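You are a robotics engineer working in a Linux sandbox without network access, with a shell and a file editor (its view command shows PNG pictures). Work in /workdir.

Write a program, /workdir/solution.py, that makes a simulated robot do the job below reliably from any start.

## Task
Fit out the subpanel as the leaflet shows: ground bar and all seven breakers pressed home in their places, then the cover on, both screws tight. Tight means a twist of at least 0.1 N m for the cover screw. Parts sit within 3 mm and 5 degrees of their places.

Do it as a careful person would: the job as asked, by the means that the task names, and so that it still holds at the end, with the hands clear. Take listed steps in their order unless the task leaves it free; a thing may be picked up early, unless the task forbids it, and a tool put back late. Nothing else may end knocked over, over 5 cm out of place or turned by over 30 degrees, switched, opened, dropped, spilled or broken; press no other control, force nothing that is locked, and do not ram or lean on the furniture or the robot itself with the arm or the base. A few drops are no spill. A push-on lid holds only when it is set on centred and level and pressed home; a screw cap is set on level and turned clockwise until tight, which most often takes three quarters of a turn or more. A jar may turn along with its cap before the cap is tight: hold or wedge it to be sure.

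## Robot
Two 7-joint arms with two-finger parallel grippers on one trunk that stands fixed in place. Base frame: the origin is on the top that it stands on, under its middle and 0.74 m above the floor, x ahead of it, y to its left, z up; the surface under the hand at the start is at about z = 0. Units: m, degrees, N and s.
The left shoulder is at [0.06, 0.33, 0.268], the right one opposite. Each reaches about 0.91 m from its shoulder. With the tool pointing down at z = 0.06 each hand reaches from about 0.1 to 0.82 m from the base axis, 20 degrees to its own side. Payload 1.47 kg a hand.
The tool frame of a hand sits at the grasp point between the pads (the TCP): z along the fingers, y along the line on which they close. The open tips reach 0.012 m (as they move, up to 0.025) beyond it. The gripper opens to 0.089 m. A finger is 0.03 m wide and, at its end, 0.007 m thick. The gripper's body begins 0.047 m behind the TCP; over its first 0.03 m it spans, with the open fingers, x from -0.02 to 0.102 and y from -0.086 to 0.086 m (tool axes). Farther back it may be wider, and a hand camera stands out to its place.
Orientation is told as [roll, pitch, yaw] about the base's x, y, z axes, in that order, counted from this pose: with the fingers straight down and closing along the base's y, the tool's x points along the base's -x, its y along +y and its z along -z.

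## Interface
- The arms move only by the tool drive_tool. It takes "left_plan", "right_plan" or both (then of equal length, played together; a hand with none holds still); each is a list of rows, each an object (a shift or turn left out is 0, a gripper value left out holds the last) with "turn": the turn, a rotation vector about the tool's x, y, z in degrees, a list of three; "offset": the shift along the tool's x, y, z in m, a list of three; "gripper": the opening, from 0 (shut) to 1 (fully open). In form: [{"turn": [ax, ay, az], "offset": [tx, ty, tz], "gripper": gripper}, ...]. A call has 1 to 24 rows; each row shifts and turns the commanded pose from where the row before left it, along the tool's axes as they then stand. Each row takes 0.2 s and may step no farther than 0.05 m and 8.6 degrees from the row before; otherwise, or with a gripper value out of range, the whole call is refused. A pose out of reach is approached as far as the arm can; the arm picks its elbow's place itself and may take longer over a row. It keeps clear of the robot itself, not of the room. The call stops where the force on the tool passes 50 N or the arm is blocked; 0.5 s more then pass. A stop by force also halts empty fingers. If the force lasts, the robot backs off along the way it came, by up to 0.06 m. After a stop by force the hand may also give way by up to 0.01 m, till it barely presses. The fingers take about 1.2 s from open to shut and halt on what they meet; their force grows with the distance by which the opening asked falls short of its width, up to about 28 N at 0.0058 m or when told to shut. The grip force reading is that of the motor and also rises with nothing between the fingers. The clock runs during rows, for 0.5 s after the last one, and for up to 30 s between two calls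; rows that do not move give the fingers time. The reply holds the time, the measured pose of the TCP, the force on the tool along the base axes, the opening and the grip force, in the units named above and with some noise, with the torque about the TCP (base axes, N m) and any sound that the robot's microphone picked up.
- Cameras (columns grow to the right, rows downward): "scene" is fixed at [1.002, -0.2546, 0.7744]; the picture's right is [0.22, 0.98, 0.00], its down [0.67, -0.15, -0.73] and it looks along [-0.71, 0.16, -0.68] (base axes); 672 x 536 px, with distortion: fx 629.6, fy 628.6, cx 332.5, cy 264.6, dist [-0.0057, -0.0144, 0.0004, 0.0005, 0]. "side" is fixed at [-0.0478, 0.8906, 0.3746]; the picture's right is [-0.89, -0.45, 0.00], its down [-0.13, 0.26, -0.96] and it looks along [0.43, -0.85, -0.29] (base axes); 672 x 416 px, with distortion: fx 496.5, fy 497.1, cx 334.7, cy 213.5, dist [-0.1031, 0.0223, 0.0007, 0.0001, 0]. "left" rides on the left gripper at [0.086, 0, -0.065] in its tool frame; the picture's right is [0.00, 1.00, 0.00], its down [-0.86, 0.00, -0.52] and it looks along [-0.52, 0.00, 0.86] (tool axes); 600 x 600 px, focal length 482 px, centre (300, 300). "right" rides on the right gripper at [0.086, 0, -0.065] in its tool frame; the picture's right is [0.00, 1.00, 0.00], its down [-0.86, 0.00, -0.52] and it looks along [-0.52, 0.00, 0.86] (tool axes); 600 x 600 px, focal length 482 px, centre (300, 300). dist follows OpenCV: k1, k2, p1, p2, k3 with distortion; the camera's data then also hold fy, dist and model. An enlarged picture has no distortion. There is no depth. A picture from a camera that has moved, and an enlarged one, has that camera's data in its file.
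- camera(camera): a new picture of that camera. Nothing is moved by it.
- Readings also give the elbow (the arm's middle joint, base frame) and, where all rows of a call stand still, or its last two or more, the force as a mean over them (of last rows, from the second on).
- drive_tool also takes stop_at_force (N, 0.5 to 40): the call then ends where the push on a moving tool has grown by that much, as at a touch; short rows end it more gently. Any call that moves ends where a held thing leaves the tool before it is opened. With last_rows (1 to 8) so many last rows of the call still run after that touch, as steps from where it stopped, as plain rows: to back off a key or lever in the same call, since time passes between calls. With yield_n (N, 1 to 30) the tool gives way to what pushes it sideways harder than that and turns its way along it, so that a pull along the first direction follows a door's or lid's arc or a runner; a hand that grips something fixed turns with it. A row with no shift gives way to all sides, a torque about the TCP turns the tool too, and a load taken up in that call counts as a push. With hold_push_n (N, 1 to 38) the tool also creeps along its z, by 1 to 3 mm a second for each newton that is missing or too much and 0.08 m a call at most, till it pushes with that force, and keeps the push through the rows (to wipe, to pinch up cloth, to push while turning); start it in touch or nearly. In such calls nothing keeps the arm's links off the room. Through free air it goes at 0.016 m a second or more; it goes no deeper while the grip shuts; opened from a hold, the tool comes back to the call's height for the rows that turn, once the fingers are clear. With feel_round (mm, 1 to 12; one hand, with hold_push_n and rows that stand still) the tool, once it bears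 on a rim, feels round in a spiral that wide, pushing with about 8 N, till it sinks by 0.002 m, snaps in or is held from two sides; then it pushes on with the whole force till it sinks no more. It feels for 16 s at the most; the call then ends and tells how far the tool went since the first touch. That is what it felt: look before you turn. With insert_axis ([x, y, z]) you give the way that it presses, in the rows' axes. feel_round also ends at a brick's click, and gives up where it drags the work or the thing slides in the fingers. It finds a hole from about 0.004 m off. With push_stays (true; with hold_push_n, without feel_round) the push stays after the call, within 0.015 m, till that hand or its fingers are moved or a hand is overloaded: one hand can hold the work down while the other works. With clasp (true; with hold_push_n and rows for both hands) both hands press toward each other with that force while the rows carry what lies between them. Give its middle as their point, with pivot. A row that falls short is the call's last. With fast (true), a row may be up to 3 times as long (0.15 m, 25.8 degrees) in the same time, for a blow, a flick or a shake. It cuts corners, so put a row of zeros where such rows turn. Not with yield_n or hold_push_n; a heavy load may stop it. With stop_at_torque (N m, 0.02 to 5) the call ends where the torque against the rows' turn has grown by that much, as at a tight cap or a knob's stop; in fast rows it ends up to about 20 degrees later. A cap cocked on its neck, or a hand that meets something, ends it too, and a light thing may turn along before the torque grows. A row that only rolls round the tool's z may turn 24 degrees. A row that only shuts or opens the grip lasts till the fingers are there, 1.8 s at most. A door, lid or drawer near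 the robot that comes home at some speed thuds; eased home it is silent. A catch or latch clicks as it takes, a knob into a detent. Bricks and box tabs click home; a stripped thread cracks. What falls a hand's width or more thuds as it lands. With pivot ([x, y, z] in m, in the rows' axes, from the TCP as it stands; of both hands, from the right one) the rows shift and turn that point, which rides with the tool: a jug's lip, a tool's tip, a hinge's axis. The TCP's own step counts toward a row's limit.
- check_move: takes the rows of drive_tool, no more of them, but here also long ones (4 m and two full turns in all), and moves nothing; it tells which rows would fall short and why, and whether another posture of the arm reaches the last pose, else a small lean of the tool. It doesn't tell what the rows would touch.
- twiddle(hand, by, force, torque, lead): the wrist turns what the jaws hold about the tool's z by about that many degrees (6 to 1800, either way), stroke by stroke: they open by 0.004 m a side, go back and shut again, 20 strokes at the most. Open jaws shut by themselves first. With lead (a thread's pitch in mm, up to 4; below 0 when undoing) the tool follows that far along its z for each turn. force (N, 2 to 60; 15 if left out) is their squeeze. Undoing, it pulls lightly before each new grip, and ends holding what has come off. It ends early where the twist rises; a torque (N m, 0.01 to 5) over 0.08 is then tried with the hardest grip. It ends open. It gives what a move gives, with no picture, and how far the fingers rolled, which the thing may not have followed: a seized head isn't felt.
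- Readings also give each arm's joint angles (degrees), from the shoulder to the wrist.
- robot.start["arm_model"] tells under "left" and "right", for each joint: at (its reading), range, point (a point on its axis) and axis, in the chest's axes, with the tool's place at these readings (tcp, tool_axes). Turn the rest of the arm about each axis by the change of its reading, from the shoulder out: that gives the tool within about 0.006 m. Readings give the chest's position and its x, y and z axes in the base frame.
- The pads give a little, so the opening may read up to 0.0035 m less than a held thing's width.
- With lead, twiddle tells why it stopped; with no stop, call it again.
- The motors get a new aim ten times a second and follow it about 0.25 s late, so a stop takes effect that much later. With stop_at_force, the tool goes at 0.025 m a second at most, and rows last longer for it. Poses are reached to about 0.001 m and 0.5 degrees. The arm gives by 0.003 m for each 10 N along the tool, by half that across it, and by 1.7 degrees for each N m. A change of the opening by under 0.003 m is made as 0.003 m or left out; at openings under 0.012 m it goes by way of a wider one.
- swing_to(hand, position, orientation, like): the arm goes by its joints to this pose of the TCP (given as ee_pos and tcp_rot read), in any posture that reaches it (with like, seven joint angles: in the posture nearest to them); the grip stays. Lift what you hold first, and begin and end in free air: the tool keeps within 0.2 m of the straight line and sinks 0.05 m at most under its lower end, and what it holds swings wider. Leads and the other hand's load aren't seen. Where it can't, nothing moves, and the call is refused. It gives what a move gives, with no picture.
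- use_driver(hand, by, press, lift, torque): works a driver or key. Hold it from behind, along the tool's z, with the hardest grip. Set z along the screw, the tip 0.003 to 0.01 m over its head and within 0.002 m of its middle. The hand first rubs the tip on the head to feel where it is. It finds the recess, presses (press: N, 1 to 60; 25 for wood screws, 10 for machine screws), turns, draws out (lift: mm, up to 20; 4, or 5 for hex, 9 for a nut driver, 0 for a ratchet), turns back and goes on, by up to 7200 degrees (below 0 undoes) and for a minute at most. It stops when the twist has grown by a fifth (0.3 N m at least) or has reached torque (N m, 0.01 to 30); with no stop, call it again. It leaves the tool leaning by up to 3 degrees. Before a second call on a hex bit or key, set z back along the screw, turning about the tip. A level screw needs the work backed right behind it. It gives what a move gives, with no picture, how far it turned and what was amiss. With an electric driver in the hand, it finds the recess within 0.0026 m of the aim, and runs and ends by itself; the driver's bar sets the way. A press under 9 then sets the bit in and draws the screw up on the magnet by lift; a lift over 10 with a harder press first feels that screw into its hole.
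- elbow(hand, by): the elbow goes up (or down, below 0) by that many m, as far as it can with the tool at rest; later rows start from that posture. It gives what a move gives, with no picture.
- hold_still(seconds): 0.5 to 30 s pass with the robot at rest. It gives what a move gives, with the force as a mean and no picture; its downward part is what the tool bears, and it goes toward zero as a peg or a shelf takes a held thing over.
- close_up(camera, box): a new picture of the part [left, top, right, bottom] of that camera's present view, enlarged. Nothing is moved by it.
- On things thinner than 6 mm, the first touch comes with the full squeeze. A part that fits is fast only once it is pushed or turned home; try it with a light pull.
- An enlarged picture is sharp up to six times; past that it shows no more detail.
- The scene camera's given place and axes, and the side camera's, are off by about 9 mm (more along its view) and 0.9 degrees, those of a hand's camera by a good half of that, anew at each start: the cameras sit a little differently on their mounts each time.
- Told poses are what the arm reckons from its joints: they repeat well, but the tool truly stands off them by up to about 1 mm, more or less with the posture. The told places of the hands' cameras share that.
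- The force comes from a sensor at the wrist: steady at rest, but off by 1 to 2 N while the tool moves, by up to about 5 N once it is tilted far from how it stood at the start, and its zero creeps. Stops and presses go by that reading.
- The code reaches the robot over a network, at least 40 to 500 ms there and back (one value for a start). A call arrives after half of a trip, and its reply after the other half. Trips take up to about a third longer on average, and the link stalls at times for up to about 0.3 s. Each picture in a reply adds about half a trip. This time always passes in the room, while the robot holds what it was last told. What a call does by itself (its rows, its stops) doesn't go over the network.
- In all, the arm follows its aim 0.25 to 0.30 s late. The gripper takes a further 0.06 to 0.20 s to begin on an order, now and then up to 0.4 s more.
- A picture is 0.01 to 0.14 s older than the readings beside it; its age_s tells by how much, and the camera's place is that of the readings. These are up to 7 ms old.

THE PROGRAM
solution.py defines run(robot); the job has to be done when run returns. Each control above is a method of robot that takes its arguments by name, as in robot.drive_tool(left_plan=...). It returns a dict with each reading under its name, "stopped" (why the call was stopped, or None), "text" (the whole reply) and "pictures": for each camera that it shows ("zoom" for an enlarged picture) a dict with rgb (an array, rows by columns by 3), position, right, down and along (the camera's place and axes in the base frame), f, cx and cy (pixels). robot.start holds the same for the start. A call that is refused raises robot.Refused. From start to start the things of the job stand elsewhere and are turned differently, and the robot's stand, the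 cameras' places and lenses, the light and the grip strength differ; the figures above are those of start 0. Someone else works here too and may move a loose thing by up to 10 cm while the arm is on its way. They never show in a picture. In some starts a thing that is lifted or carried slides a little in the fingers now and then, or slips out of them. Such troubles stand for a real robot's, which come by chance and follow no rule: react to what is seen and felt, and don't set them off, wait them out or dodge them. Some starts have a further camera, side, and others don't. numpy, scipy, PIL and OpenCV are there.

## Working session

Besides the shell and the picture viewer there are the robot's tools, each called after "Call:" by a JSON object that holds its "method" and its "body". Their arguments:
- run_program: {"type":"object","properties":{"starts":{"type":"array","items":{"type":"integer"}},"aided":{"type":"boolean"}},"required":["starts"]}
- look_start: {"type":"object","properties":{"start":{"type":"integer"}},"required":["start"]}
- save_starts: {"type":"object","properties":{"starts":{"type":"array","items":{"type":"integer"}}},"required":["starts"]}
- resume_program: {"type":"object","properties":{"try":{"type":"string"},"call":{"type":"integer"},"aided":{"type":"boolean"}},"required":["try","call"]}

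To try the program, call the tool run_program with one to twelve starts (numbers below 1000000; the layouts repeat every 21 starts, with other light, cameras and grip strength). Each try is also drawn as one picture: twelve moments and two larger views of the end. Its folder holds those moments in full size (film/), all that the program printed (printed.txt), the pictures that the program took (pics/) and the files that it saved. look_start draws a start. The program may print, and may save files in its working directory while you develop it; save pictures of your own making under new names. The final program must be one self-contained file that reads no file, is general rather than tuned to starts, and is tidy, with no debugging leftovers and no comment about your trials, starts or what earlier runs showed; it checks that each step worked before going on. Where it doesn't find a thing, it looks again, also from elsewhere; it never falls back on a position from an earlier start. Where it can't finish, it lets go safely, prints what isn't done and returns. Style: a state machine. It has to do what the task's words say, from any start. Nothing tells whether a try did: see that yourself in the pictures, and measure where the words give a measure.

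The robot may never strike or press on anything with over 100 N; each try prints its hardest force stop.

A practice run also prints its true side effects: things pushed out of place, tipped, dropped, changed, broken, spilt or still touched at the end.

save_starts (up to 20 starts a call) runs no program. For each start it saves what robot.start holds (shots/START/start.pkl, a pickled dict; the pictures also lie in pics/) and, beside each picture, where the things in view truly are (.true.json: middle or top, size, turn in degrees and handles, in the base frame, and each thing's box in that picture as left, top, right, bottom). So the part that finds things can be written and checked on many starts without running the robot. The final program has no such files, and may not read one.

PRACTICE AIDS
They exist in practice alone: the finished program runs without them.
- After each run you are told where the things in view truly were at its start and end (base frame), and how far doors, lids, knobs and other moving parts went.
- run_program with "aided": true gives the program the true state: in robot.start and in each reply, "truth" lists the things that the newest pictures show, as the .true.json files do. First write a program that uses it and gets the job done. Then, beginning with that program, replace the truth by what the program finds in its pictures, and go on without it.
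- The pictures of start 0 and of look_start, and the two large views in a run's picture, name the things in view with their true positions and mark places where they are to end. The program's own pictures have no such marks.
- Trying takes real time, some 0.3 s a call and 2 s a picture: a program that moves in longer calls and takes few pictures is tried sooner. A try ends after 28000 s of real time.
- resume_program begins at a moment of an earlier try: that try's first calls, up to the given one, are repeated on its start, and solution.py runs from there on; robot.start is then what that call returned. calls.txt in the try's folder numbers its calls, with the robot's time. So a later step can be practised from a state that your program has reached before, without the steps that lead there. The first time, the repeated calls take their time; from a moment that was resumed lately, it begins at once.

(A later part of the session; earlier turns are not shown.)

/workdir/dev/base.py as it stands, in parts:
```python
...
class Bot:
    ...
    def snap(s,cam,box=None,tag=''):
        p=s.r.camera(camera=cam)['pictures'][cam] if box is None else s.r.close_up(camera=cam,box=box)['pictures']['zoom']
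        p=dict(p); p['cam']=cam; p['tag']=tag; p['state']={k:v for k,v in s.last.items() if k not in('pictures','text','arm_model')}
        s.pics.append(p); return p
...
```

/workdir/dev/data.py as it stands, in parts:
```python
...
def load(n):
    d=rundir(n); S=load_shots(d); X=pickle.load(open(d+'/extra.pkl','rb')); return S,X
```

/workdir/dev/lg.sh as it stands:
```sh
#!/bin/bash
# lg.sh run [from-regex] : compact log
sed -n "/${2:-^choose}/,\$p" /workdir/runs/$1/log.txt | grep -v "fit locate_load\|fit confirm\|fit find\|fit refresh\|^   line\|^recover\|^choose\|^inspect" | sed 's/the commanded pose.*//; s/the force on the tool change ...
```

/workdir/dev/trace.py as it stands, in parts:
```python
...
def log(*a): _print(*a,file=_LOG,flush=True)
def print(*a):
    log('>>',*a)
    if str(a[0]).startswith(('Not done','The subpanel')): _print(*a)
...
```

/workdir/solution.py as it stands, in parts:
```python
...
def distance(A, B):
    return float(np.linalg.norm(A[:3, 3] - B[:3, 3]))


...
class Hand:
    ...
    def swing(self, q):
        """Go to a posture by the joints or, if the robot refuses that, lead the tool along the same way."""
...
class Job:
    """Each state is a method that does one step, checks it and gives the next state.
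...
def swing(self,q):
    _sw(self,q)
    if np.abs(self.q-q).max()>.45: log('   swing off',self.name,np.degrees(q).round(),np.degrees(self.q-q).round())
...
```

View /workdir/runs/047_start141/film.png

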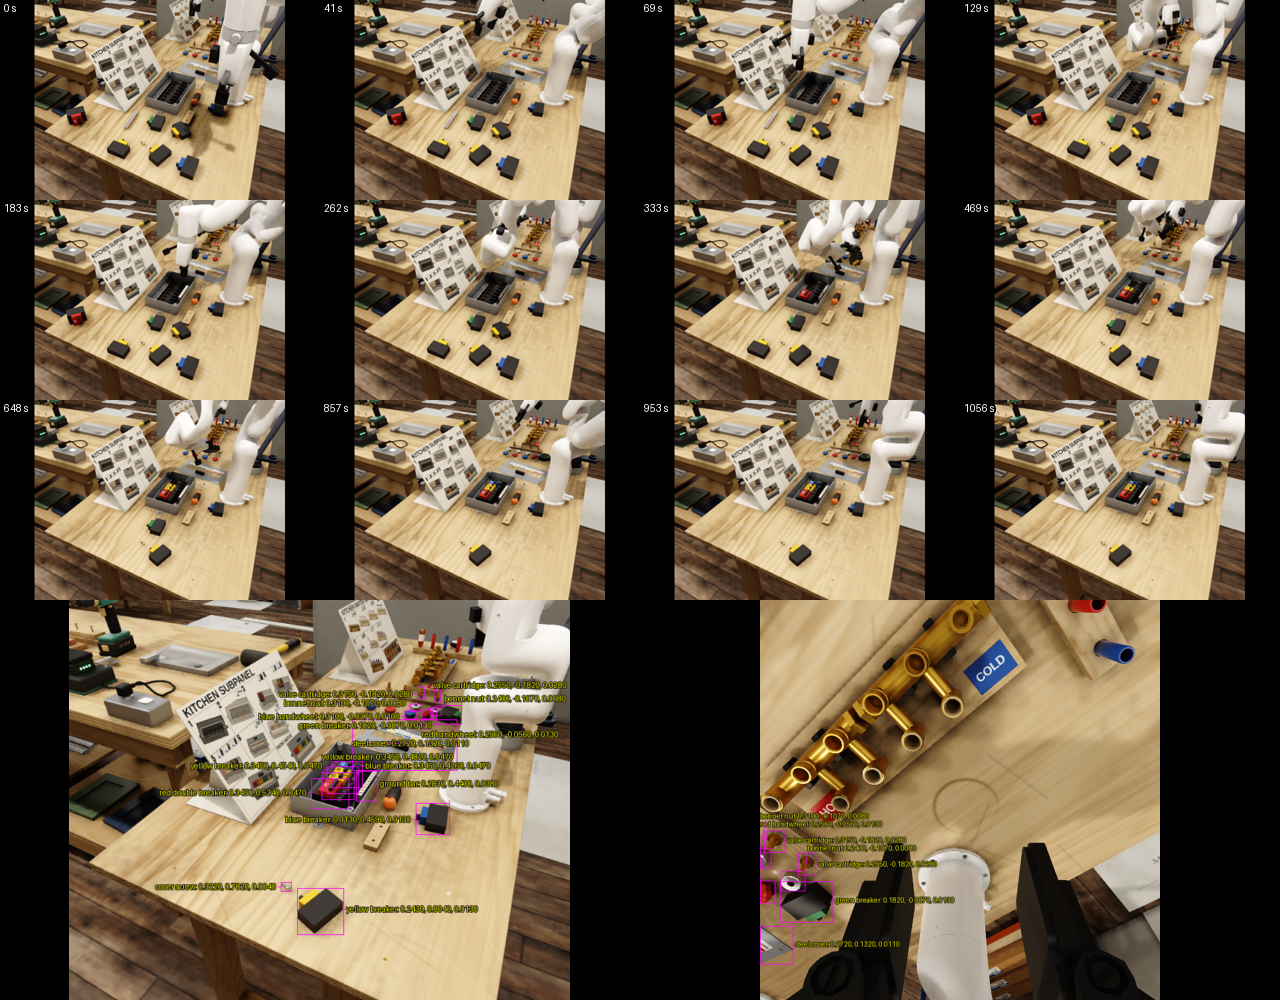

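```bash
cd /workdir; sed -n 396,414p runs/047_start141/log.txt | cut -c1-260; sed -n 378,390p runs/047_start141/calls.txt | cut -c1-260; cat dev/src/45_world.py
```

```text
>> Done: blue breaker in slot 5.
choose call 372 t 669 cpu 113
inspect call 372 t 669 cpu 115
   fit confirm green pic375 share 0.92 d[0.5 0.1 0. ] a0.0
pick call 375 t 675 cpu 115
   plan pick up the green breaker left cost 3.3 w74+14 G [  0.  -15.4  23. ] r[-90.  90.   0.] q[-55.   5.   0. 136.  -0.  38. 130.]
   fit pick green pic378 share 1.00 d[-0. -0. -0.] a0.1
   line left left [ 0.3 -0.1 -0.1] a0.2
   line left left [-0.4 -0.1  1.1] a0.1
   line left left [-0.4  0.1  0.1] a0.1
   feel left left [-0.4  0.1  0.1] a0.1 F[-0.1 -0.1  0.4]
   close_on left green 74.1/74.0 at [304.2 683.3  27.6] lean 0 G [  0.  -15.4  23. ] r[-90.  90.   0.] F[0.1 0.3 0.7]
   line left left [ 0.6  0.2 -0.5] a0.1
regrip call 383 t 689 cpu 118
   fit locate_load green pic384 share 1.00 d[ 0.1 -0.1 -0. ] a0.1
   locate_load left by left d[-0.1 -0.1  0. ] a0.1 trust 1.0
   [387] swing_to left {} ['heard: thud', 'stopped (left hand): the held thing left the tool; the commanded pose is now the measured one'] F [0.3, 0.1, 0.2] z 0.2412 o 0.0663
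>> Setback: the left arm was stopped on its way: stopped (left hand): the held thing left the tool; the commanded pose is now the measured one.
recover call 387 t 697 cpu 119
378 680.5 s camera
379 681.4 s drive_tool
380 685.2 s drive_tool
381 686.0 s drive_tool
382 687.9 s drive_tool
383 689.1 s drive_tool
384 689.2 s camera
385 690.9 s drive_tool
386 693.0 s swing_to
387 697.4 s swing_to
388 699.1 s drive_tool
389 702.1 s swing_to
390 703.8 s swing_to


# ------------------------------------------------------------------------------------------------
# What is known of the bench
# ------------------------------------------------------------------------------------------------

def column(radius, low, high):
    """Three boxes that enclose an upright cylinder (mm)."""
    return np.array([box_mm(-a * radius, a * radius, -b * radius, b * radius, low, high)
                     for a, b in ((1, 0.5), (0.5, 1), (0.87, 0.87))])


def slab(height):
    return np.eye(4), [box_mm(-400, 1100, -1400, 1400, -100, height / MM)]


TRUNK = [*((turn("z", angle), [box_mm(-55, 55, -15, 15, 0, 48)]) for angle in range(0, 180, 30)),
         (np.eye(4), np.vstack([column(42, 48, 75), [box_mm(-110, 85, -30, 30, 70, 125)]])),
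         (shift(z=0.1) @ turn("y", -12), column(26, 0, 900))]
ARM_BASE = np.vstack([column(64, 0, 15), column(52, 0, 150), column(44, 150, 340), [box_mm(-105, 0, -35, 35, 0, 75)]])
SHOULDER = column(105, 160, 380)
PATCH = 0.16        # half the width of what is searched at a time


class World:
    def __init__(self, shoulders):
        self.bases = [(shift(*shoulder[:2]), ARM_BASE) for shoulder in shoulders]
        self.robot = TRUNK + self.bases
        self.panel = self.leaflet = None
        self.loose = []

    def things(self):
        return [thing for thing in (self.panel, self.leaflet) if thing] + self.loose

    def all_of(self, kind):
        return [thing for thing in self.loose if thing.kind == kind]

    def work_area(self):
        y = self.panel.T[1, 3]
        return np.array([(-0.04, y - 0.5), (0.71, y + 0.55)])

    def over_panel(self, place):
        return (np.abs(apply(inverse(self.panel.T), place)[:2]) < (0.086, 0.139)).all()

    def hazard(self, places):
        """From 0 to 1: how likely a thing that falls from these places is to bounce out of the work area."""
        inland = ((0.39, 0.55) - np.abs(places[..., :2] - self.panel.T[:2, 3] + (0, 0.05))).min(-1)
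        return np.exp(-(np.maximum(inland, 0) / (0.03 + 0.4 * places[..., 2])) ** 2)

    def patches(self, first):
        """The middles of patches that cover the work area, beginning at `first` or else at the panel."""
        low, high = self.work_area() + [[0.13], [-0.13]]
        grid = [np.array((x, y, 0.02))
                for x in np.linspace(low[0], high[0], 3) for y in np.linspace(low[1], high[1], 4)]
        first = np.r_[(self.panel.middle if first is None else first)[:2], 0.02]
        return [first] + sorted(grid, key=lambda place: np.linalg.norm(place - first))

    def blockers(self, without=None):
        """What may stand between a camera and the bench."""
        return self.robot + [thing.solid for thing in self.things() if thing is not without]

    def share_in_view(self, thing, shot):
        return shot.sees(apply(thing.T, corners_of(thing.shape.bounds)), Solids(self.blockers(without=thing))).mean()

    def hunt(self, kind, shots, place, reach, without=None, more=()):
        """A search of these pictures for a thing that lies within reach of the place."""
        things = [thing.solid for thing in self.things() if thing is not without]
        return Hunt(kind, shots, place[:2] + [[-reach], [reach]], self.robot, things + list(more))

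    def keep_out(self):
        """Space that belongs to the neighbouring work, or that has not been looked at yet."""
        if self.leaflet is None:
            return [box_mm(0, 1100, -1400, 1400, 0, 150), box_mm(470, 1100, -1400, 1400, 0, 270)]
        x, y = self.panel.T[:2, 3] / MM
        return [box_mm(730, 1100, -1400, y + 280, 0, 250), box_mm(130, 730, -1400, y - 530, 0, 150),
                box_mm(500, 730, -1400, y - 480, 0, 270), box_mm(x - 130, x + 130, -1400, y - 455, 0, 60)]

    def obstacles(self, without=None):
        return [(np.eye(4), self.keep_out())] + self.blockers(without)
```

```bash
cd /workdir; sed -n 285,368p dev/src/60_job.py; cat dev/a3.py dev/snap.py dev/a7.py
```

```text
        hand.close_on(thing, grasp)
        world.loose.remove(thing)
        if thing.kind == "driver" and self.steps[-1].action != "put_back":
            place, holds = inverse(world.panel.T) @ T, Holds(thing.shape, [grasp], self.handling.holds.others)
            self.steps.append(Step("driver", "screwdriver back in its place", "put_back", place, holds=holds))
        self.last_seen, self.handovers, self.touch_ups, self.due = thing.middle, 0, 0, self.link.snaps + 1
        hand.way_out = raised(hand.tool, HOVER + 0.02)
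        hand.back_out()
        return self.regrip

    def regrip(self):
        """Pass the part from hand to hand until it is held as it has to be fitted."""
        giver, taker = self.holder, self.holder.partner
        thing = giver.load
        if thing.kind != self.step.kind:
            return self.set_down
        if giver in self.fitters:
            if not giver.measure_grasp():
                return self.set_down
            if self.handling.holds.is_final(giver.grasp) and ways_to_seat(giver, self.step, [giver.grasp]):
                return self.carry
        grasps, _ = self.handling.onward(giver, giver.grasp)
        if not grasps or self.handovers > 6:
            return self.set_down
        self.handovers += 1
        posture, plan = plan_meeting(giver, taker, grasps)
        grasp, planned = plan.grasp, giver.grasp.G
        taker.grip(grasp.opening)
        giver.travel(posture)
        taker.travel(plan.posture, meeting=True)
        if not [viewer for viewer in (giver, taker) if viewer in self.fitters and giver.measure_grasp(viewer)]:
            return self.set_down
        if angle_between(planned, giver.grasp.G) > 15 or not beside(giver.grasp, [grasp], 1 * MM):
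            return self.regrip
        taker.close_in(giver.held @ grasp.G @ shift(z=-HOVER), giver.held @ grasp.G)
        taker.close_on(thing, grasp)
        taker.way_out, giver.way_out = None, giver.tool @ shift(z=-HOVER)
        giver.let_go()
        return self.regrip

    def set_down(self):
        """Lay the load down in the open, where it can be picked up in a better way."""
        hand = self.holder
        thing = hand.load
        for target, posture in places_to_set_down(hand):
            hand.travel(posture)
            place = apply(target @ inverse(hand.grasp.G), thing.shape.middle)
            known = self.world.blockers() + [(hand.held, thing.shape.boxes + [[-0.015], [0.015]])]
            litter = Solids([(np.eye(4), clutter_near(place, hand.look(), known))])
            if hand.hand_gap(target[None], litter, hand.grasp.opening)[0] > 0.02:
                hand.way_out = raised(target, HOVER + 0.02)
                hand.feel(raised(target, 4 * MM))
                hand.feel(raised(target, -1 * MM), 2.0, 1 * MM)
                self.world.loose.append(hand.let_go())
                thing.T, self.last_seen = thing.shape.settled(thing.T), place
                self.resume, self.setbacks = self.choose, self.setbacks + 1
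                return self.choose
        raise Setback(f"there is no room to set the {thing.name} down")

    # ---- Fitting a part

    def panel_in(self, shots, thing):
        """The panel's pose as these pictures show it. Errors of arm and camera are then the same for the thing."""
        panel = self.world.panel
        return fit(panel.shape, panel.T, shots, STANDING, radii=NEAR, others=[thing.solid])[0]

    def aim(self):
        """Look at the load and at its seat. Gives the tool's pose that seats it."""
        hand = self.seating.hand
        thing, shot = hand.load, hand.measure_grasp()
        if not shot or not self.handling.holds.is_final(hand.grasp):
            raise Setback(f"the {thing.name} has shifted in the {hand.name} hand")
        panel = self.world.panel.T if thing.kind == "cover" else self.panel_in([shot], thing)     # the cover hides it
        return panel @ self.seating.seat @ hand.grasp.G

    def carry(self):
        """Bring the part right above its seat."""
        hand, step = self.holder, self.step
        self.seating = cheapest(ways_to_seat(hand, step, [hand.grasp]), f"reach the place of the {hand.load.name}")
        hand.travel(self.seating.posture)
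        target = self.aim()
        hand.close_in(raised(target, APPROACH), raised(target, step.clear))
        return getattr(self, step.action)

from snap import *
job=job_at(sys.argv[1],int(sys.argv[2])); th=job.target; job.missed=[]; print(th.middle*1000,heading(th.T[:3,2]))
for mk in (True,):
  P=sorted(job.pick_plans(th,[],mk),key=lambda p:p.cost); print(len(P))
  for p in P[:8]:
    T=th.T@p.grasp.G; q=p.hand.arm.solve(T[None],p.posture[None])[0]
    print(p.hand.name,round(p.cost,1),f'w{p.grasp.width*1000:.0f} play{p.grasp.play*1000:.0f} lean{tilt_of(T@DOWN):.0f} cam{heading(T[:3,0]):.0f}',(T[:3,3]*1000).round(),np.degrees(q[0]).round(),(p.hand.room(floor=-.05,without=th).gap_to_boxes(T[None],hand_boxes(p.grasp.opening),.03)*1000).round().min(),(p.hand.arm_gap(q,p.hand.room(floor=0))*1000).round())
from tv import *
class FakeRobot:
    class Refused(Exception): pass
    def __init__(s,start): s.start=start
def job_at(run,c=None):
    d=f'/workdir/runs/{run}'; SN=pickle.load(open(d+'/snap.pkl','rb')); c=max(SN) if c is None else c
    job=Job(FakeRobot(pickle.load(open(d+'/start.pkl','rb'))))
    src=open('/workdir/dev/trace.py').read(); ns=dict(globals()); exec(src[src.index('def _restore'):src.index('_SNAP={}')],ns); ns['_restore'](job,SN[c][1])
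    if 'readings' in SN[c][1]: job.hands[0].link.readings=SN[c][1]['readings']
    return job
import glob,re,collections,sys
tab=collections.defaultdict(lambda:[0,0,[]])
for f in sorted(glob.glob('/workdir/runs/04[1-9]*/log.txt')+glob.glob('/workdir/runs/05*/log.txt')):
    held={}
    if 'start100' in f: continue
    for l in open(f):
        m=re.match(r'   close_on (\w+) (\w+) ([\d.]+)/([\d.]+) at \[(.*?)\] lean (\d+) G \[(.*?)\] r\[(.*?)\]',l)
        if m:
            kind=m[2]; G=[float(x) for x in m[7].split()]; r=[float(x) for x in m[8].split()]
            if kind=='driver': key=(kind,m[4],round(G[2]),round(abs(r[1])))
            elif kind in('screw','bar','cover'): key=(kind,m[4])
            else: key=('breaker',m[4])
            held[m[1]]=key; tab[key][0]+=1
        m=re.search(r'\((\w+) hand\): the held thing left',l) if l.startswith('   [') else re.search(r'has left the (\w+) hand',l)
        if m and m[1] in held: k=held.pop(m[1]); tab[k][1]+=1; tab[k][2].append(f.split('start')[1].split('/')[0])
for k in sorted(tab): print(k,tab[k][0],tab[k][1],' '.join(tab[k][2]))
```

```bash
cd /workdir/dev; cat trace.py | head -120; python - <<'E'
import pickle
T=pickle.load(open('/workdir/runs/047_start141/trace.pkl','rb'))
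print(type(T),len(T))
for k in range(383,389):
    e=T[k] if not isinstance(T,dict) else T.get(k)
    print(k,str(e)[:700])
E
```

```text
# ======================= dev tracing =======================
import pickle,time,os,traceback,sys,warnings
warnings.simplefilter('ignore')
np.set_printoptions(suppress=True,linewidth=200,precision=1)
_LOG=open('log.txt','w'); _J={}; _N=[0]; _SHOTS=[]; _print=print
def pstr(T): return f"{T[:3,3]*1000} r{Rotation.from_matrix(T[:3,:3]).as_euler('xyz',degrees=True)}"
def log(*a): _print(*a,file=_LOG,flush=True)
def print(*a):
    log('>>',*a)
    if str(a[0]).startswith(('Not done','The subpanel')): _print(*a)
_call=Link.call
def call(self,control,**a):
    _N[0]+=1
    try: r=_call(self,control,**a)
    except Setback as e: _N[0]-=1; log('   REFUSED',_N[0],control,{k:np.round(v,3).tolist() if k!='hand' else v for k,v in a.items() if 'plan' not in k},str(e)[:200],self.readings['left_joint angles'],self.readings['right_joint angles']); raise
    extra=[l for l in r['text'].split('\n') if l and not l.startswith(('left_','right_','chest','time_s','left joints','right joints','stops so far'))]
    if control not in('camera','close_up') and (extra or r.get('stopped')):
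        h=a.get('hand') or ('left' if 'left_plan' in a else 'right')
        log(f'   [{_N[0]}]',control,h,{k:v for k,v in a.items() if 'plan' not in k and k not in('hand','position','orientation','like')},extra,'F',r.get(h+'_wrist_force'),'z',r.get(h+'_ee_pos',[0]*3)[2],'o',r.get(h+'_opening'))
    if 'truth' in r and control=='camera' and DEV.get('truth'): log('   TRUTH',[(t['name'][-6:],t['centre'],t['yaw'],t.get('tilt')) for t in r['truth'] if any(k in t['name'] for k in DEV['truth'])])
    if 'truth' in r and control=='camera': _J.setdefault('all',[]).extend(dict(t,call=_N[0]) for t in r['truth'])
    return r
Link.call=call
_look=Hand.look
def look(self,*a,**k):
    s=_look(self,*a,**k); s.no=len(_SHOTS); s.call=_N[0]
    _SHOTS.append(dict(call=_N[0],f=s.focal,cx=s.centre[0],cy=s.centre[1],tool=s.tool,opening=self.opening,robot=(s.robot.axes,s.robot.centre,s.robot.half),hand=self.name,mount=self.mount.copy(),zoom=bool(a))); return s
Hand.look=look
_fit=fit; _FITS=[]
def fit(shape,T,shots,*a,**k):
    T2,sh=_fit(shape,T,shots,*a,**k); who=sys._getframe(1).f_code.co_name
    if who=='best_fit': who=sys._getframe(2).f_code.co_name
    if who=='<listcomp>' and sys._getframe(3).f_code.co_name=='confirm': who='refresh'
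    if who not in('panel_as_seen','<listcomp>','<genexpr>','calibrate','search','find_breakers'):
        kind=next((n for n,s in SHAPES.items() if s is shape),'panel+'); m=shape.middle
        log(f'   fit {who} {kind} pic{shots[0].call} share {sh:.2f} d{(apply(T2,m)-apply(T,m))*1000} a{angle_between(T,T2):.1f}')
        _FITS.append((shots[0].call,kind,T,T2,who))
    return T2,sh
_cheapest=cheapest
def cheapest(plans,what):
    p=_cheapest(plans,what)
    if what.startswith('pick'): log(f'   plan {what} {p.hand.name} cost {p.cost:.1f} w{p.grasp.width*1000:.0f}+{p.grasp.play*1000:.0f} G {pstr(p.grasp.G)} q{np.degrees(p.posture).round()}')
    return p
_cal=calibrate
def calibrate(hand,*a,**k):
    P,sh=_cal(hand,*a,**k); log('   calib',hand.name,pstr(P),round(sh,2),pstr(inverse(CAMERA_MOUNT)@hand.mount)); return P,sh
def _wrap(cls,name,text):
    f=getattr(cls,name)
    def g(self,*a,**k):
        r=f(self,*a,**k); log('  ',name,text(self,r,*a)); return r
    setattr(cls,name,g)
_wrap(Worker,'feel',lambda s,r,*a:f"{s.name} left {(a[0]-s.tool)[:3,3]*1000} a{angle_between(a[0],s.tool):.1f} F{s.reading('wrist_force')}")
_wrap(Hand,'line',lambda s,r,*a:f"{s.name} left {(a[0]-s.tool)[:3,3]*1000} a{angle_between(a[0],s.tool):.1f}")
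_wrap(Worker,'press',lambda s,r,*a:f"{s.link.snaps} z{s.tool[2,3]*1000:.1f} F{s.reading('wrist_force')}")
_wrap(Worker,'close_on',lambda s,r,t,g:f"{s.name} {t.kind} {s.opening*1000:.1f}/{g.width*1000:.1f} at {s.tool[:3,3]*1000} lean {tilt_of(s.tool@DOWN):.0f} G {pstr(g.G)} F{s.reading('wrist_force')}")
_wrap(Worker,'locate_load',lambda s,r,*a:'UNSEEN' if r is None else f"{s.name} by {a[0].hand.name} d{(apply(inverse(s.tool)@r,s.load.shape.middle)-apply(inverse(s.grasp.G),s.load.shape.middle))*1000} a{angle_between(r,s.held):.1f} trust {s.load.trust:.1f}")
_wrap(Job,'take_stock',lambda s,r,k,*a:f"{k} {[(t.middle*1000).round().tolist()+[round(float(t.trust),1)] for t in s.world.all_of(k)]}")
_wrap(Job,'drive_screw',lambda s,r,*a:f"{r} h {(s.seating.hand.held-s.bore)[:3,3]*1000} q7 {np.degrees(s.seating.hand.q[6]):.0f} F{s.seating.hand.reading('wrist_force')} M{s.seating.hand.reading('torque').tolist()}")
_wrap(Job,'sound',lambda s,r,*a:f"load in tool {pstr(inverse(s.seating.hand.grasp.G))}")
_wrap(Job,'height_of_screw',lambda s,r,*a:f"{r}")
def _rating(H,T): return [round(float(x),2) for x in H.support(T)]
_climb=Hunt.climb
def climb(self,*a): self.last=_climb(self,*a); return self.last
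Hunt.climb=climb
_wrap(Hunt,'polish',lambda s,r,*a:f"{s.kind} pics{[x.call for x in s.shots]} {'NONE' if r is None else 'ok'} {_rating(s,s.last if r is None else r)} at {apply(s.last,s.shape.middle)*1000} tilt {tilt_of(s.last):.0f}"+(_FITS.append((s.shots[0].call,s.kind,a[0],s.last if r is None else r,'hunt')) or ''))
_sw=Hand.swing
def swing(self,q):
    _sw(self,q)
    if np.abs(self.q-q).max()>.45: log('   swing off',self.name,np.degrees(q).round(),np.degrees(self.q-q).round())
Hand.swing=swing
_he=hole_error
def hole_error(T,s):
    r=_he(T,s); log('   hole_error',(apply(T,HOLES)-apply(s,HOLES))[:,:2].ravel()*1000); return r
def _snapshot(job):
    return dict(todo=[next((i for i,t in enumerate(STEPS) if t is s),None) if s.holds is None else (s.seat,tuple(s.holds.final[0])) for s in job.steps],
      panel=job.world.panel and (job.world.panel.T,job.world.panel.shape.boxes,job.world.panel.shape.marks),leaflet=job.world.leaflet and job.world.leaflet.T,
      loose=[(t.kind,t.T,t.trust,t is job.target) for t in job.world.loose],fitters=[h.name for h in job.fitters],seating=job.seating and (job.seating.hand.name,job.seating.grasp and tuple(job.seating.grasp),job.seating.posture,job.seating.seat),let_go_at=job.let_go_at,correction=job.correction,last_seen=job.last_seen,due=job.due-job.link.snaps,
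      target=job.target and (job.target.kind,job.target.T,job.target.trust),clutter=job.clutter,mistaken=job.mistaken,readings={k:v for k,v in job.hands[0].link.readings.items() if k not in('pictures','truth')},
      hands=[(h.mount,h.load and (h.load.kind,h.load.T,h.load.trust),h.grasp and tuple(h.grasp),h.holding_at,h.way_out,None) for h in job.hands])
def _restore(job,d):
    def th(k,T,tr): t=Thing(k,T); t.trust=tr; return t
    W=job.world; job.steps=[STEPS[i] if isinstance(i,int) else Step("driver","screwdriver back in its place","put_back",i[0],holds=Holds(SHAPES['driver'],[Grasp(*i[1])],HOLDS['driver'].others)) for i in d['todo']] if 'todo' in d else STEPS[11-d['steps']:]
    W.panel=Thing('panel',d['panel'][0]); W.panel.shape=Shape(d['panel'][1],[d['panel'][2]]); W.leaflet=Thing('leaflet',d['leaflet'])
    job.target=d['target'] and th(*d['target']); job.clutter=d['clutter']; job.let_go_at=d.get('let_go_at'); job.correction=d.get('correction'); job.last_seen=d.get('last_seen'); job.due=d.get('due',1)
    W.loose=[job.target if tg else th(k,T,tr) for k,T,tr,tg in d['loose']]
    job.fitters=[h for h in job.hands if h.name in d['fitters']]
    st=d.get('seating'); job.seating=st and Plan(0,next(h for h in job.hands if h.name==st[0]),st[1] and Grasp(*st[1]),st[2],st[3])
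    if job.steps: job.handling=Handling(job.step,job.hands,job.fitters)
    for h,(m,l,g,at,wo,aim) in zip(job.hands,d['hands']):
        h.mount=m; h.load=l and job.target; h.grasp=g and Grasp(*g); h.holding_at=at; h.way_out=wo
    job.resume=job.choose; job.mistaken=d.get('mistaken',[])
_SNAP={}
def _state(name):
    f=getattr(Job,name)
    def g(self):
        log(f"{name} call {_N[0]} t {self.hands[0].link.readings['time_s']:.0f} cpu {time.process_time():.0f}")
        _SNAP[_N[0]]=(name,_snapshot(self)); pickle.dump(_SNAP,open('snap.pkl','wb')); pickle.dump((_SHOTS,_FITS,_J.get('truth')),open('trace.pkl','wb'))
        __import__('ctypes').CDLL('libc.so.6').malloc_trim(0)
        if DEV.get('stop') and DEV['stop'](self,name): raise KeyboardInterrupt
        if self.setbacks>DEV.get('setbacks',99) or self.link.readings['time_s']>DEV.get('seconds',3600): raise KeyboardInterrupt
        return f(self)
    setattr(Job,name,g)
for _n in 'find_panel survey calibrate choose search inspect examine tick_off pick regrip set_down carry seat_breaker seat_bar press_home seat_cover seat_screw check check_screw check_cover shift_cover find_tip wind_back stroke check_twist put_back check_driver finish recover give_up'.split()+[n for n in vars(Job) if n.startswith('state_')]:
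    if hasattr(Job,_n): _state(_n)
def dropper(job,k,count=4):
    rng=np.random.default_rng(k+int(os.getcwd().split('start')[-1])); regrip=job.regrip; drops=[]
    def state():
        if len(STEPS)-len(job.steps)<k: return regrip()
        h=job.holder; th=h.load; W=job.world; cov=W.all_of('cover'); oncover=bool(cov) and len(drops)%3==2
        base=cov[0].T if oncover else W.panel.T
        for _ in range(200):
            place=apply(base,(rng.uniform(-.06,.06),rng.uniform(-.11,.11),0))*(1,1,0)+(0,0,rng.uniform(.15,.26))
            T=turn('z',rng.uniform(0,360))@turn('y',rng.uniform(0,30 if th.kind=='cover' else 80))@turn('z',rng.uniform(0,360))@DOWN
            T=shift(*place-apply(T@inverse(h.grasp.G),th.shape.middle))@T; room=h.room(); q,c=h.postures([T],room)
            if c[0]<3 and h.hand_gap(T[None],room)[0]>.025: break
        else: raise KeyboardInterrupt
        h.travel(q[0]); h.load=h.grasp=None; h.grip(OPEN); h.rest(1.5); first=_N[0]; centre=base[:3,3]*(1,1,0)+(0,0,.02); calls=[]; seen={}
        def see(target,away,**o):
            v=go_and_see(job.fitters,target,away,**o)
<class 'tuple'> 3Traceback (most recent call last):
  File "<stdin>", line 5, in <module>
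IndexError: tuple index out of range
```

```bash
cd /workdir/dev; cat > a8.py <<'E'
import glob,pickle,re,numpy as np,sys
np.set_printoptions(suppress=True,precision=0,linewidth=200)
for d in sorted(glob.glob('/workdir/runs/04[1-9]*')+glob.glob('/workdir/runs/05*')):
    try: L=open(d+'/log.txt').read().split('\n'); SN=pickle.load(open(d+'/snap.pkl','rb'))
    except Exception as e: continue
    for i,l in enumerate(L):
        m=re.match(r'   \[(\d+)\] (\w+) (\w+) .*held thing left',l)
        if not m: continue
        c=int(m[1]); ks=sorted(k for k in SN if k>=c)
        if not ks: continue
        s=SN[ks[0]][1]; 
        if 'readings' not in s: continue
        p=np.array(s['readings'][m[3]+'_ee_pos'])*1000; P=s['panel'][0][:3,3]*1000
        st=[x for x in L[:i] if re.match(r'\w+ call',x)][-1].split()[0]
        nxt=[k for k in ks if SN[k][0]=='pick']
        t=SN[nxt[0]][1]['target'] if nxt else None
        print(d.split('/')[-1],st,m[2],m[3],t and t[0],'from',p-P*(1,1,0),'to',t and t[1][:3,3]*1000-P*(1,1,0),'dist',t and round(np.linalg.norm(t[1][:2,3]*1000-p[:2])),'py',round(P[1]))
E
python a8.py
```

```text
041_start63 set_down swing_to right bar from [-16. 329. 107.] to [-13. 361.   6.] dist 32 py -60
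041_start63 regrip swing_to left yellow from [-177.  235.  144.] to [-155.  184.   12.] dist 55 py -60
041_start63 regrip swing_to right screw from [ 46. 209. 274.] to [-75. 174.   5.] dist 125 py -60
041_start65 regrip swing_to right bar from [ -84. -333.  191.] to [ -90. -360.    8.] dist 28 py 340
041_start65 regrip swing_to left yellow from [  28. -277.  158.] to [  76. -389.   26.] dist 122 py 340
041_start65 set_down swing_to left yellow from [  81. -366.  120.] to [ 105. -358.   12.] dist 25 py 340
041_start65 regrip swing_to left driver from [  50. -195.  284.] to [ 171. -119.    6.] dist 142 py 340
041_start68 regrip swing_to left blue from [  37. -178.  156.] to [ 177. -139.   12.] dist 146 py 440
041_start68 carry swing_to left blue from [  72. -245.  223.] to [  61. -224.   14.] dist 23 py 440
041_start73 regrip swing_to left None from [236. 273. 416.] to None dist None py 40
041_start76 regrip swing_to left yellow from [-242.  148.  166.] to [-257.  177.   12.] dist 32 py 40
041_start76 pick drive_tool left cover from [ 26. 370. 113.] to [  6. 404.   0.] dist 40 py 40
041_start79 regrip swing_to left blue from [104. 330. 196.] to [ 38. 478.  12.] dist 162 py 240
041_start79 pick drive_tool left yellow from [-130.  304.  107.] to [-119.  323.   12.] dist 22 py 240
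041_start82 pick drive_tool left green from [-221.  318.  105.] to [-239.  295.   12.] dist 29 py 140
041_start82 pick drive_tool left blue from [177. 400. 109.] to [144. 378.  12.] dist 39 py 140
042_start100 set_down drive_tool right screw from [  64. -233.  107.] to [  63. -237.    2.] dist 4 py 240
042_start100 pick drive_tool left screw from [ -26. -399.  107.] to [  10. -395.    2.] dist 36 py 240
042_start100 set_down drive_tool right screw from [ -96. -291.  106.] to [ -93. -275.    2.] dist 16 py 240
042_start100 set_down swing_to left screw from [  52. -247.  107.] to [  70. -231.    2.] dist 24 py 240
042_start100 set_down drive_tool right screw from [  88. -406.  110.] to [  71. -394.    2.] dist 21 py 240
042_start100 set_down drive_tool left screw from [ 125. -417.  106.] to [ 102. -440.    2.] dist 32 py 240
042_start100 pick drive_tool right screw from [  85. -260.  106.] to [ 109. -268.    2.] dist 25 py 240
042_start100 set_down drive_tool right screw from [ 164. -386.  106.] to [ 156. -407.    2.] dist 22 py 240
042_start100 pick drive_tool left screw from [  52. -247.  110.] to [  63. -261.    2.] dist 18 py 240
042_start100 set_down drive_tool left screw from [  54. -248.  109.] to [   7. -273.    2.] dist 53 py 240
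042_start100 set_down drive_tool right screw from [  95. -263.  106.] to [  66. -300.    2.] dist 47 py 240
042_start100 set_down swing_to left screw from [  95. -263.  106.] to [ 120. -249.    2.] dist 28 py 240
042_start100 pick drive_tool left None from [  15. -402.  107.] to None dist None py 240
042_start88 regrip drive_tool right bar from [ -20. -375.  265.] to [ -78. -506.    6.] dist 144 py 440
042_start88 set_down swing_to left driver from [ 93. -60. 147.] to [ -52. -278.    6.] dist 262 py 440
042_start88 carry swing_to left driver from [ -29. -118.  205.] to [ -76. -281.    6.] dist 170 py 440
042_start91 regrip swing_to right yellow from [ 56.  40. 261.] to [ 34. -26.  40.] dist 70 py -60
042_start91 regrip swing_to left blue from [-120.  212.  160.] to [-136.  203.   12.] dist 19 py -60
042_start93 regrip swing_to right bar from [ -29. -363.  260.] to [-108. -299.    8.] dist 101 py 340
042_start93 pick drive_tool left yellow from [116. 201. 109.] to [ 95. 216.  12.] dist 25 py 340
042_start93 regrip swing_to right yellow from [ -26. -270.  200.] to [-271. -168.   12.] dist 265 py 340
042_start93 regrip swing_to left blue from [  44. -289.  252.] to [-241. -237.   12.] dist 289 py 340
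042_start93 regrip swing_to left green from [ 85. 114. 138.] to [ 80. 200.  12.] dist 86 py 340
042_start93 pick drive_tool left cover from [-125. -368.  113.] to [-133. -323.    0.] dist 46 py 340
044_start109 pick drive_tool left None from [-162.  -10.  118.] to None dist None py 440
044_start112 regrip swing_to left blue from [-25. 286. 158.] to [-107.  213.   12.] dist 110 py -60
044_start114 set_down swing_to left yellow from [-15. 326. 108.] to [  7. 339.  12.] dist 26 py 340
044_start114 set_down swing_to right driver from [   3. -273.  105.] to [   7. -407.    6.] dist 134 py 340
044_start114 carry drive_tool left None from [-131.   34.  131.] to None dist None py 340
046_start128 regrip swing_to left yellow from [  3. 245. 125.] to [-69. 323.  12.] dist 107 py 340
046_start138 set_down swing_to right cover from [  36. -320.  134.] to [  38. -290.    0.] dist 30 py -60
046_start144 pick drive_tool left yellow from [-138.  426.  108.] to [-117.  431.   12.] dist 22 py 440
047_start129 pick drive_tool right screw from [-324.  147.   33.] to [-326.  149.    2.] dist 3 py -60
047_start131 pick drive_tool left red from [141. 263. 122.] to [139. 232.  26.] dist 31 py 440
047_start131 carry swing_to left blue from [ 53. -43. 256.] to [  24. -125.   75.] dist 86 py 440
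047_start136 pick drive_tool left red from [233. 311. 122.] to [193. 338.  26.] dist 49 py 40
047_start141 regrip swing_to left yellow from [ -7. 100. 157.] to [ 44. 174.  15.] dist 90 py 440
047_start141 regrip swing_to left blue from [  24. -210.  208.] to [ 216. -346.   12.] dist 235 py 440
047_start141 regrip swing_to left None from [ -10. -288.  241.] to None dist None py 440
```

```bash
cd /workdir; dev/lg.sh 047_start136 "Done: far screw in its hole" | grep -v "^   fit\|^wind_back\|^   locate_load.*trust 1\|^   feel\|^stroke" | cut -c1-170 | head -120
```

```text
>> Done: far screw in its hole.
search call 687 t 1473
   polish driver pics[689, 691, 695] ok [0.89, 0.61, 3.0] at [219.1 -47.1  10.5] tilt 85
examine call 695 t 1495
   polish driver pics[697, 701, 703] ok [0.9, 0.6, 3.0] at [219.4 -47.6   9.9] tilt 86
pick call 704 t 1518
   plan pick up the screwdriver left cost 4.1 w32+14 G [-17.9   5.1 140.2] r[180.   86.4 164. ] q[ 76.  -7.  -3. 152. -29.  35.   8.]
   close_on left driver 33.3/32.0 at [213.5 -11.3  33. ] lean 16 G [-17.9   5.1 140.2] r[180.   86.4 164. ] F[-0.2 -0.5  1. ]
regrip call 715 t 1563
   locate_load left by left d[ 0.9 -0.7 -1.4] a0.8 trust 0.0
   locate_load left by left d[0.3 0.2 0.9] a1.0 trust 0.0
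   locate_load left by right d[-1.1  0.5  2. ] a0.9 trust 0.0
   close_on right driver 33.7/32.0 at [394.5 120.6 275.4] lean 40 G [  0.    0.  185.7] r[180.   0. 180.] F[-1.1 -0.2  1.2]
regrip call 729 t 1587
   locate_load right by right d[ 1.1  0.  -1.6] a0.2 trust 0.0
carry call 730 t 1587
   locate_load right by right d[ 0.4 -0.1 -0.7] a0.1 trust 0.0
find_tip call 736 t 1599
   locate_load right by right d[-0.2  0.2  0.1] a0.1 trust 0.0
   [741]  right {'stop_at_force': 2.5} ["stopped in row 9 (right hand): force; 
   sound load in tool [  1.3   0.1 184.2] r[ 180.    -0.1 -180. ]
   [750]  right {'stop_at_force': 3.0} ["stopped in row 10 (right hand): force; 
   drive_screw False h [0.  1.1 5.9] q7 144 F[ 0.  -0.7  9.3] M[-0.2, 0.3, 0.02]
   [763]  right {'stop_at_force': 3.0} ["stopped in row 8 (right hand): force; 
   drive_screw False h [-0.4 -0.6  5. ] q7 145 F[-0.4 -0.9  9.7] M[-0.13, 0.32, 0.02]
   [771]  right {'stop_at_force': 3.0} ["stopped in row 9 (right hand): force; 
   drive_screw False h [-0.7 -0.8  4.1] q7 146 F[ 0.2 -0.5  8.2] M[-0.23, 0.31, 0.03]
   [781]  right {'stop_at_force': 3.0} ["stopped in row 7 (right hand): force; 
   drive_screw False h [-0.5 -0.6  3.4] q7 146 F[-1.   0.2  9.1] M[-0.05, 0.35, 0.03]
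   [790]  right {'stop_at_force': 3.0} ["stopped in row 10 (right hand): force; 
   drive_screw False h [-0.2  0.9  2.5] q7 146 F[-0.4  0.   9. ] M[-0.15, 0.1, 0.02]
   [798]  right {'stop_at_force': 3.0} ["stopped in row 8 (right hand): force; 
   drive_screw False h [-0.5 -0.7  2.6] q7 145 F[-1.1 -1.7  9.2] M[-0.22, 0.41, 0.03]
   [809]  right {'stop_at_force': 3.0} ["stopped in row 10 (right hand): force; 
   drive_screw False h [-0.5  0.4  1.7] q7 145 F[-0.6 -0.8  8.5] M[-0.16, 0.18, 0.03]
   [817]  right {'stop_at_force': 3.0} ["stopped in row 4 (right hand): force; 
   [819]  right {'hold_push_n': 10.0, 'stop_at_torque': 0.2} ['stopped in row 13 (right hand): the torque grew by the amount asked; 
   drive_screw True h [ 0.3 -0.3  5.1] q7 144 F[0.2 0.3 1.4] M[0.0, 0.08, 0.06]
check_twist call 819 t 1794
   [820]  right {'hold_push_n': 10.0, 'stop_at_torque': 0.2} ['stopped in row 3 (right hand): the torque grew by the amount asked; 
   drive_screw True h [ 0.1 -0.4  5.1] q7 146 F[0.5 0.1 1.5] M[0.0, 0.1, 0.01]
>> Setback: the screw is tight, but it does not seem to be down.
regrip call 821 t 1797
   locate_load right by right d[1.2 0.5 0.8] a0.6 trust 0.0
carry call 822 t 1797
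   locate_load right by right d[-0.1  0.   0.8] a0.1 trust 0.0
find_tip call 826 t 1807
   locate_load right by right d[-0.1 -0.   0.2] a0.0 trust 0.0
   [830]  right {'stop_at_force': 2.5} ["stopped in row 6 (right hand): force; 
   sound load in tool [ -3.3   0.3 188.9] r[179.9   1.6 180. ]
   [839]  right {'stop_at_force': 3.0} ["stopped in row 15 (right hand): force; 
   [840]  right {'hold_push_n': 10.0, 'stop_at_torque': 0.2} ['stopped in row 6 (right hand): the torque grew by the amount asked; 
   drive_screw True h [0.8 0.9 1. ] q7 -116 F[0.5 0.3 2. ] M[-0.11, -0.08, 0.02]
check_twist call 840 t 1831
   [841]  right {'hold_push_n': 10.0, 'stop_at_torque': 0.2} ['stopped in row 7 (right hand): the torque grew by the amount asked; 
   drive_screw True h [0.6 0.9 1. ] q7 -108 F[0.5 0.6 1.3] M[-0.04, 0.1, 0.02]
tick_off call 842 t 1835
>> Done: near screw tight.
regrip call 842 t 1835
   locate_load right by right d[-0.1  0.  -0.7] a0.1 trust 0.0
carry call 843 t 1835
   locate_load right by right d[ 0.2 -0.1 -0.6] a0.1 trust 0.0
find_tip call 848 t 1848
   locate_load right by right d[ 0.6 -0.2 -1.1] a0.2 trust 0.0
   [852]  right {'stop_at_force': 2.5} ["stopped in row 9 (right hand): force; 
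   sound load in tool [ -2.5  -0.3 187.8] r[179.8   1.4 180. ]
   [863]  right {'stop_at_force': 3.0} ["stopped in row 9 (right hand): force; 
   drive_screw False h [-0.6  0.1  6.3] q7 145 F[-0.3  0.2 11. ] M[-0.23, 0.48, 0.02]
   [873]  right {'stop_at_force': 3.0} ["stopped in row 9 (right hand): force; 
   drive_screw False h [-0.6  0.3  5.5] q7 145 F[-0.3  0.2  7.5] M[-0.14, 0.2, 0.02]
   [881]  right {'stop_at_force': 3.0} ["stopped in row 9 (right hand): force; 
   drive_screw False h [-0.2  0.1  4.8] q7 146 F[-0.2  0.   9.4] M[-0.15, 0.25, 0.03]
   [890]  right {'stop_at_force': 3.0} ["stopped in row 6 (right hand): force; 
   drive_screw False h [-0.1 -0.3  7.1] q7 146 F[-1.7  0.2  9.4] M[-0.2, 0.48, 0.02]
>> Setback: the screw does not go down.
regrip call 894 t 1950
   locate_load right by right d[0.9 0.2 0.1] a0.1 trust 0.0
carry call 895 t 1950
   locate_load right by right d[-0.6 -0.   1.3] a0.2 trust 0.0
find_tip call 900 t 1961
   locate_load right by right d[-0.2 -0.   0.2] a0.1 trust 0.0
   [904]  right {'stop_at_force': 2.5} ["stopped in row 8 (right hand): force; 
   sound load in tool [ -2.8  -0.3 190.8] r[179.8   1.5 180. ]
   [912]  right {'stop_at_force': 3.0} ["stopped in row 13 (right hand): force; 
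   drive_screw False h [-0.2 -0.   3.1] q7 143 F[-0.4  0.4  7.8] M[-0.2, 0.26, 0.02]
   [927]  right {'stop_at_force': 3.0} ["stopped in row 4 (right hand): force; 
   drive_screw False h [1.  0.7 5.9] q7 145 F[-1.  -0.6  8.2] M[-0.2, 0.45, 0.03]
   [935]  right {'stop_at_force': 3.0} ["stopped in row 8 (right hand): force; 
   drive_screw False h [-0.5 -0.8  5.1] q7 145 F[-1.5 -0.1  8.4] M[-0.24, 0.42, 0.02]
>> Setback: the screw does not go down.
regrip call 939 t 2044
   locate_load right by right d[0.4 0.  0.8] a0.3 trust 0.0
carry call 940 t 2044
   locate_load right by right d[ 1.1  0.5 -0.4] a0.3 trust 0.0
find_tip call 945 t 2055
   locate_load right by right d[-0.2 -0.2  0.8] a0.3 trust 0.0
   [949]  right {'stop_at_force': 2.5} ["stopped in row 4 (right hand): force; 
>> Setback: the screwdriver is not held as it seems.
regrip call 951 t 2064
   locate_load right by right d[ 0.1  0.1 -0.2] a0.1 trust 0.0
carry call 952 t 2064
   locate_load right by right d[-1.6 -0.1  4.2] a0.1 trust 0.0
>> Setback: the screwdriver has shifted in the right hand.
regrip call 954 t 2066
   locate_load right by right d[-0. -0.  0.] a0.0 trust 0.0
   locate_load right by right d[ 0.1 -0.  -0. ] a0.1 trust 0.0
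   locate_load right by left d[-1.4 -0.7  0.8] a0.1 trust 0.0
   close_on left driver 31.4/32.0 at [285.  229.2 258.1] lean 57 G [ -8.6   0.  139.5] r[180.   86.4 180. ] F[-0.1 -1.4 -0.1]
regrip call 965 t 2087
   locate_load left by left d[ 2.8 -0.   2.5] a13.1 trust 0.0
   locate_load left by left d[-0.  -0.1  0. ] a0.2 trust 0.0
   locate_load left by right d[-2.1 -0.  -4.7] a15.6 trust 0.0
regrip call 973 t 2103
   locate_load left by left d[ 1.  -0.2  0.4] a0.6 trust 0.0
   locate_load left by left d[0.9 0.2 0.8] a0.6 trust 0.0
   locate_load left by right d[-0.   0.6  0.6] a1.1 trust 0.0
   close_on right driver 31.8/32.0 at [330.5 141.6 317.2] lean 38 G [  0.    0.  185.7] r[180.   0. 180.] F[-0.2  1.1  1. ]
regrip call 985 t 2132
   locate_load right by right d[ 0.5  0.3 -1.2] a0.2 trust 0.0
carry call 986 t 2132
```

```bash
cd /workdir; grep -B14 -A12 "the right hand was stopped" runs/047_start126/log.txt | cut -c1-220; cat runs/047_start126/printed.txt | tail -5
```

```text
   line right left [ 0.4 -0.1  0.4] a0.5
   line right left [ 0.1 -0.8  0.6] a0.3
   line right left [-0.1  0.2 -0. ] a0.2
stroke call 979 t 1753 cpu 251
   [980] drive_tool right {'stop_at_force': 3.0} ["stopped in row 10 (right hand): the force on the tool changed by as much as was asked; the commanded pose now lies on the row's line, as far along as the tool got"] F [0
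   line right left [ -0.2  -0.2 -11.8] a0.3
   feel right left [ -0.2  -0.2 -11.8] a0.3 F[0.3 0.  1. ]
   drive_screw False h [-0.7  1.4  4.1] q7 141 F[-0.4 -0.1  8.7] M[0.01, 0.1, -0.01]
wind_back call 982 t 1764 cpu 251
   line right left [0.7 0.6 4.5] a0.4
   line right left [-0.5 -0.3  0.2] a0.4
   fit wind_back driver pic986 share 1.00 d[-1.5  0.7  0. ] a1.0
   [987] drive_tool right {'stop_at_force': 12.0} ["stopped in row 1 (right hand): the force on the tool changed by as much as was asked; the commanded pose now lies on the row's line, as far along as the tool got"] F [0
   line right left [-0.9 -0.2 -6.6] a0.4
>> Setback: the right hand was stopped: stopped in row 1 (right hand): the force on the tool changed by as much as was asked; the commanded pose now lies on the row's line, as far along as the tool got.
recover call 987 t 1772 cpu 251
   line right left [ 1.1  0.5 -0.3] a0.4
choose call 988 t 1774 cpu 251
search call 988 t 1774 cpu 254
   [990] drive_tool right {} ['heard: thud'] F [0.0, -0.4, 0.5] z 0.345 o 0.0889
   fit polish driver pic994 share 0.73 d[0.2 0.5 0. ] a0.6
   polish driver pics[994, 998, 1002] ok [1.0, 0.67, 2.72] at [ 463.1 -265.1   10. ] tilt 86
   fit find driver pic994 share 0.66 d[-0.3  0.1 -0. ] a0.2
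examine call 1002 t 1801 cpu 260
   fit polish driver pic1006 share 0.68 d[ 0.6 -0.4  1.1] a0.1
   polish driver pics[1006, 1008, 1010] ok [0.96, 0.67, 2.87] at [ 461.9 -264.2   10.1] tilt 86
   fit find driver pic1006 share 0.65 d[-0.2  0.1 -0. ] a0.0
The subpanel is fitted out.
```

```bash
cd /workdir/dev; cat src/50_hand.py | sed -n 1,200p; cat build.sh
```

```text
# ------------------------------------------------------------------------------------------------
# The robot's controls
# ------------------------------------------------------------------------------------------------

class Setback(Exception):
    """A step did not work as planned; the state machine looks again and tries anew."""


class Refusal(Setback):
    """The robot has refused a call, and nothing has moved."""


class Link:
    """Calls the robot and keeps its latest readings."""

    def __init__(self, robot):
        self.robot = robot
        self.readings = dict(robot.start)
        self.snaps = 0      # how often something was heard to snap home

    def call(self, control, **arguments):
        try:
            reply = getattr(self.robot, control)(**arguments)
        except self.robot.Refused as refusal:
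            raise Refusal(f"{control} was refused: {refusal}") from None
        if "time_s" in reply:
            self.readings = reply
        sounds = [line for line in reply["text"].splitlines() if line.startswith("heard")]
        self.snaps += any("snap" in sound or "click" in sound for sound in sounds)
        return reply


def rows_through(poses):
    """The rows for drive_tool that lead from each of these poses to the next."""
    moves = [inverse(a) @ b for a, b in itertools.pairwise(poses)]
    return [{"offset": move[:3, 3].tolist(),
             "turn": Rotation.from_matrix(move[:3, :3]).as_rotvec(degrees=True).tolist()} for move in moves]


class Hand:
    """One arm with its gripper and camera."""

    def __init__(self, link, name):
        self.link, self.name = link, name
        self.arm = Arm(name, link.robot.start)
        self.mount = CAMERA_MOUNT.copy()

    def reading(self, key):
        return np.array(self.link.readings[f"{self.name}_{key}"], float)

    @property
    def tool(self):
        return shift(*self.reading("ee_pos")) @ turn("xyz", self.reading("tcp_rot")) @ DOWN

    @property
    def q(self):
        return np.radians(self.reading("joint angles"))

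    @property
    def opening(self):
        return float(self.reading("opening"))

    def drive(self, rows, **options):
        return self.link.call("drive_tool", **{f"{self.name}_plan": rows}, **options)

    def along(self, poses, **options):
        """Lead the tool through these poses. Gives the reason if the move was stopped."""
        rows = rows_through([self.tool, *poses])
        for first in range(0, len(rows), 24):
            stopped = self.drive(rows[first:first + 24], **options)["stopped"]
            if stopped:
                return stopped
        return None

    def line(self, target, step=0.03, **options):
        here = self.tool
        count = int(max(distance(here, target) / step, angle_between(here, target) / 7.5)) + 1
        return self.along([between(here, target, (k + 1) / count) for k in range(count)], **options)

    def swing(self, q):
        """Go to a posture by the joints or, if the robot refuses that, lead the tool along the same way."""
        T = self.arm.layout(q[None])[0][0]
        angles = Rotation.from_matrix((T @ DOWN)[:3, :3]).as_euler("xyz", degrees=True)
        try:
            stopped = self.link.call("swing_to", hand=self.name, position=T[:3, 3].tolist(),
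                                     orientation=angles.tolist(), like=np.degrees(q).tolist())["stopped"]
        except Refusal:
            stride = int(np.abs(q - self.q).sum()) + 1
            path = self.arm.layout(np.linspace(self.q, q, 16 * stride + 1))[0]
            plan = {f"{self.name}_plan": rows_through(path[::stride])}
            if "fall short" in self.link.call("check_move", **plan)["text"]:
                raise
            stopped = self.along(path[1:], stop_at_force=20.0)
        if stopped:
            raise Setback(f"the {self.name} arm was stopped on its way: {stopped}")

    def grip(self, opening):
        return self.drive([{"gripper": float(np.clip(opening / OPEN, 0, 1))}])

    def rest(self, seconds=0.5):
        return self.link.call("hold_still", seconds=seconds)

    def in_view(self):
        """Parts of the robot, other than the fingers, that may show in a picture."""
        return []

    def look(self, at=None, span=None):
        """A picture; with `at` and `span` (m), enlarged round that place."""
        if at is not None:
            local = apply(inverse(self.tool @ self.mount), at)
            focal = self.link.robot.start["pictures"][self.name]["f"]
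            half = float(np.clip(focal * span / 2 / local[2], 50, 300))
            middle = np.clip(300 + focal * local[:2] / local[2], half, 600 - half)
            box = np.round(np.r_[middle - half, middle + half]).astype(int).tolist()
            picture = self.link.call("close_up", camera=self.name, box=box)["pictures"]["zoom"]
        else:
            picture = self.link.call("camera", camera=self.name)["pictures"][self.name]
        return Shot(picture, self, self.reading("ee_pos"), self.opening, self.in_view())


#!/bin/bash
# build.sh            -> final file;  build.sh "dict(...)" -> traced dev file
cd /workdir/dev
python - <<'P'
import glob
open('../solution.py','w').write('\n\n\n'.join(open(f).read().strip('\n') for f in sorted(glob.glob('src/*.py')))+'\n')
P
if [ -n "$1" ]; then echo "DEV=$1" >> ../solution.py; cat trace.py $2 >> ../solution.py; fi
python -c "import ast;ast.parse(open('/workdir/solution.py').read())"
```

```bash
cd /workdir/dev; ./build.sh; cp ../solution.py /workdir/dev/final_047.py; cat >> ../solution.py <<'E'

def run(robot):
    job=Job(robot); h=job.hands[0]
    for j in (0,6,3):
      for a in (5,10,20,40,80):
        if j==3 and a>40: continue
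        for sgn in (1,-1):
            q=h.q.copy(); q[j]+=np.radians(a)*sgn*(-1 if j==3 else 1); t=h.link.readings['time_s']; p=h.tool
            h.swing(q)
            print(j,a,round(h.link.readings['time_s']-t,2),round(distance(p,h.tool),3))
E
```

```text
(no output)
```

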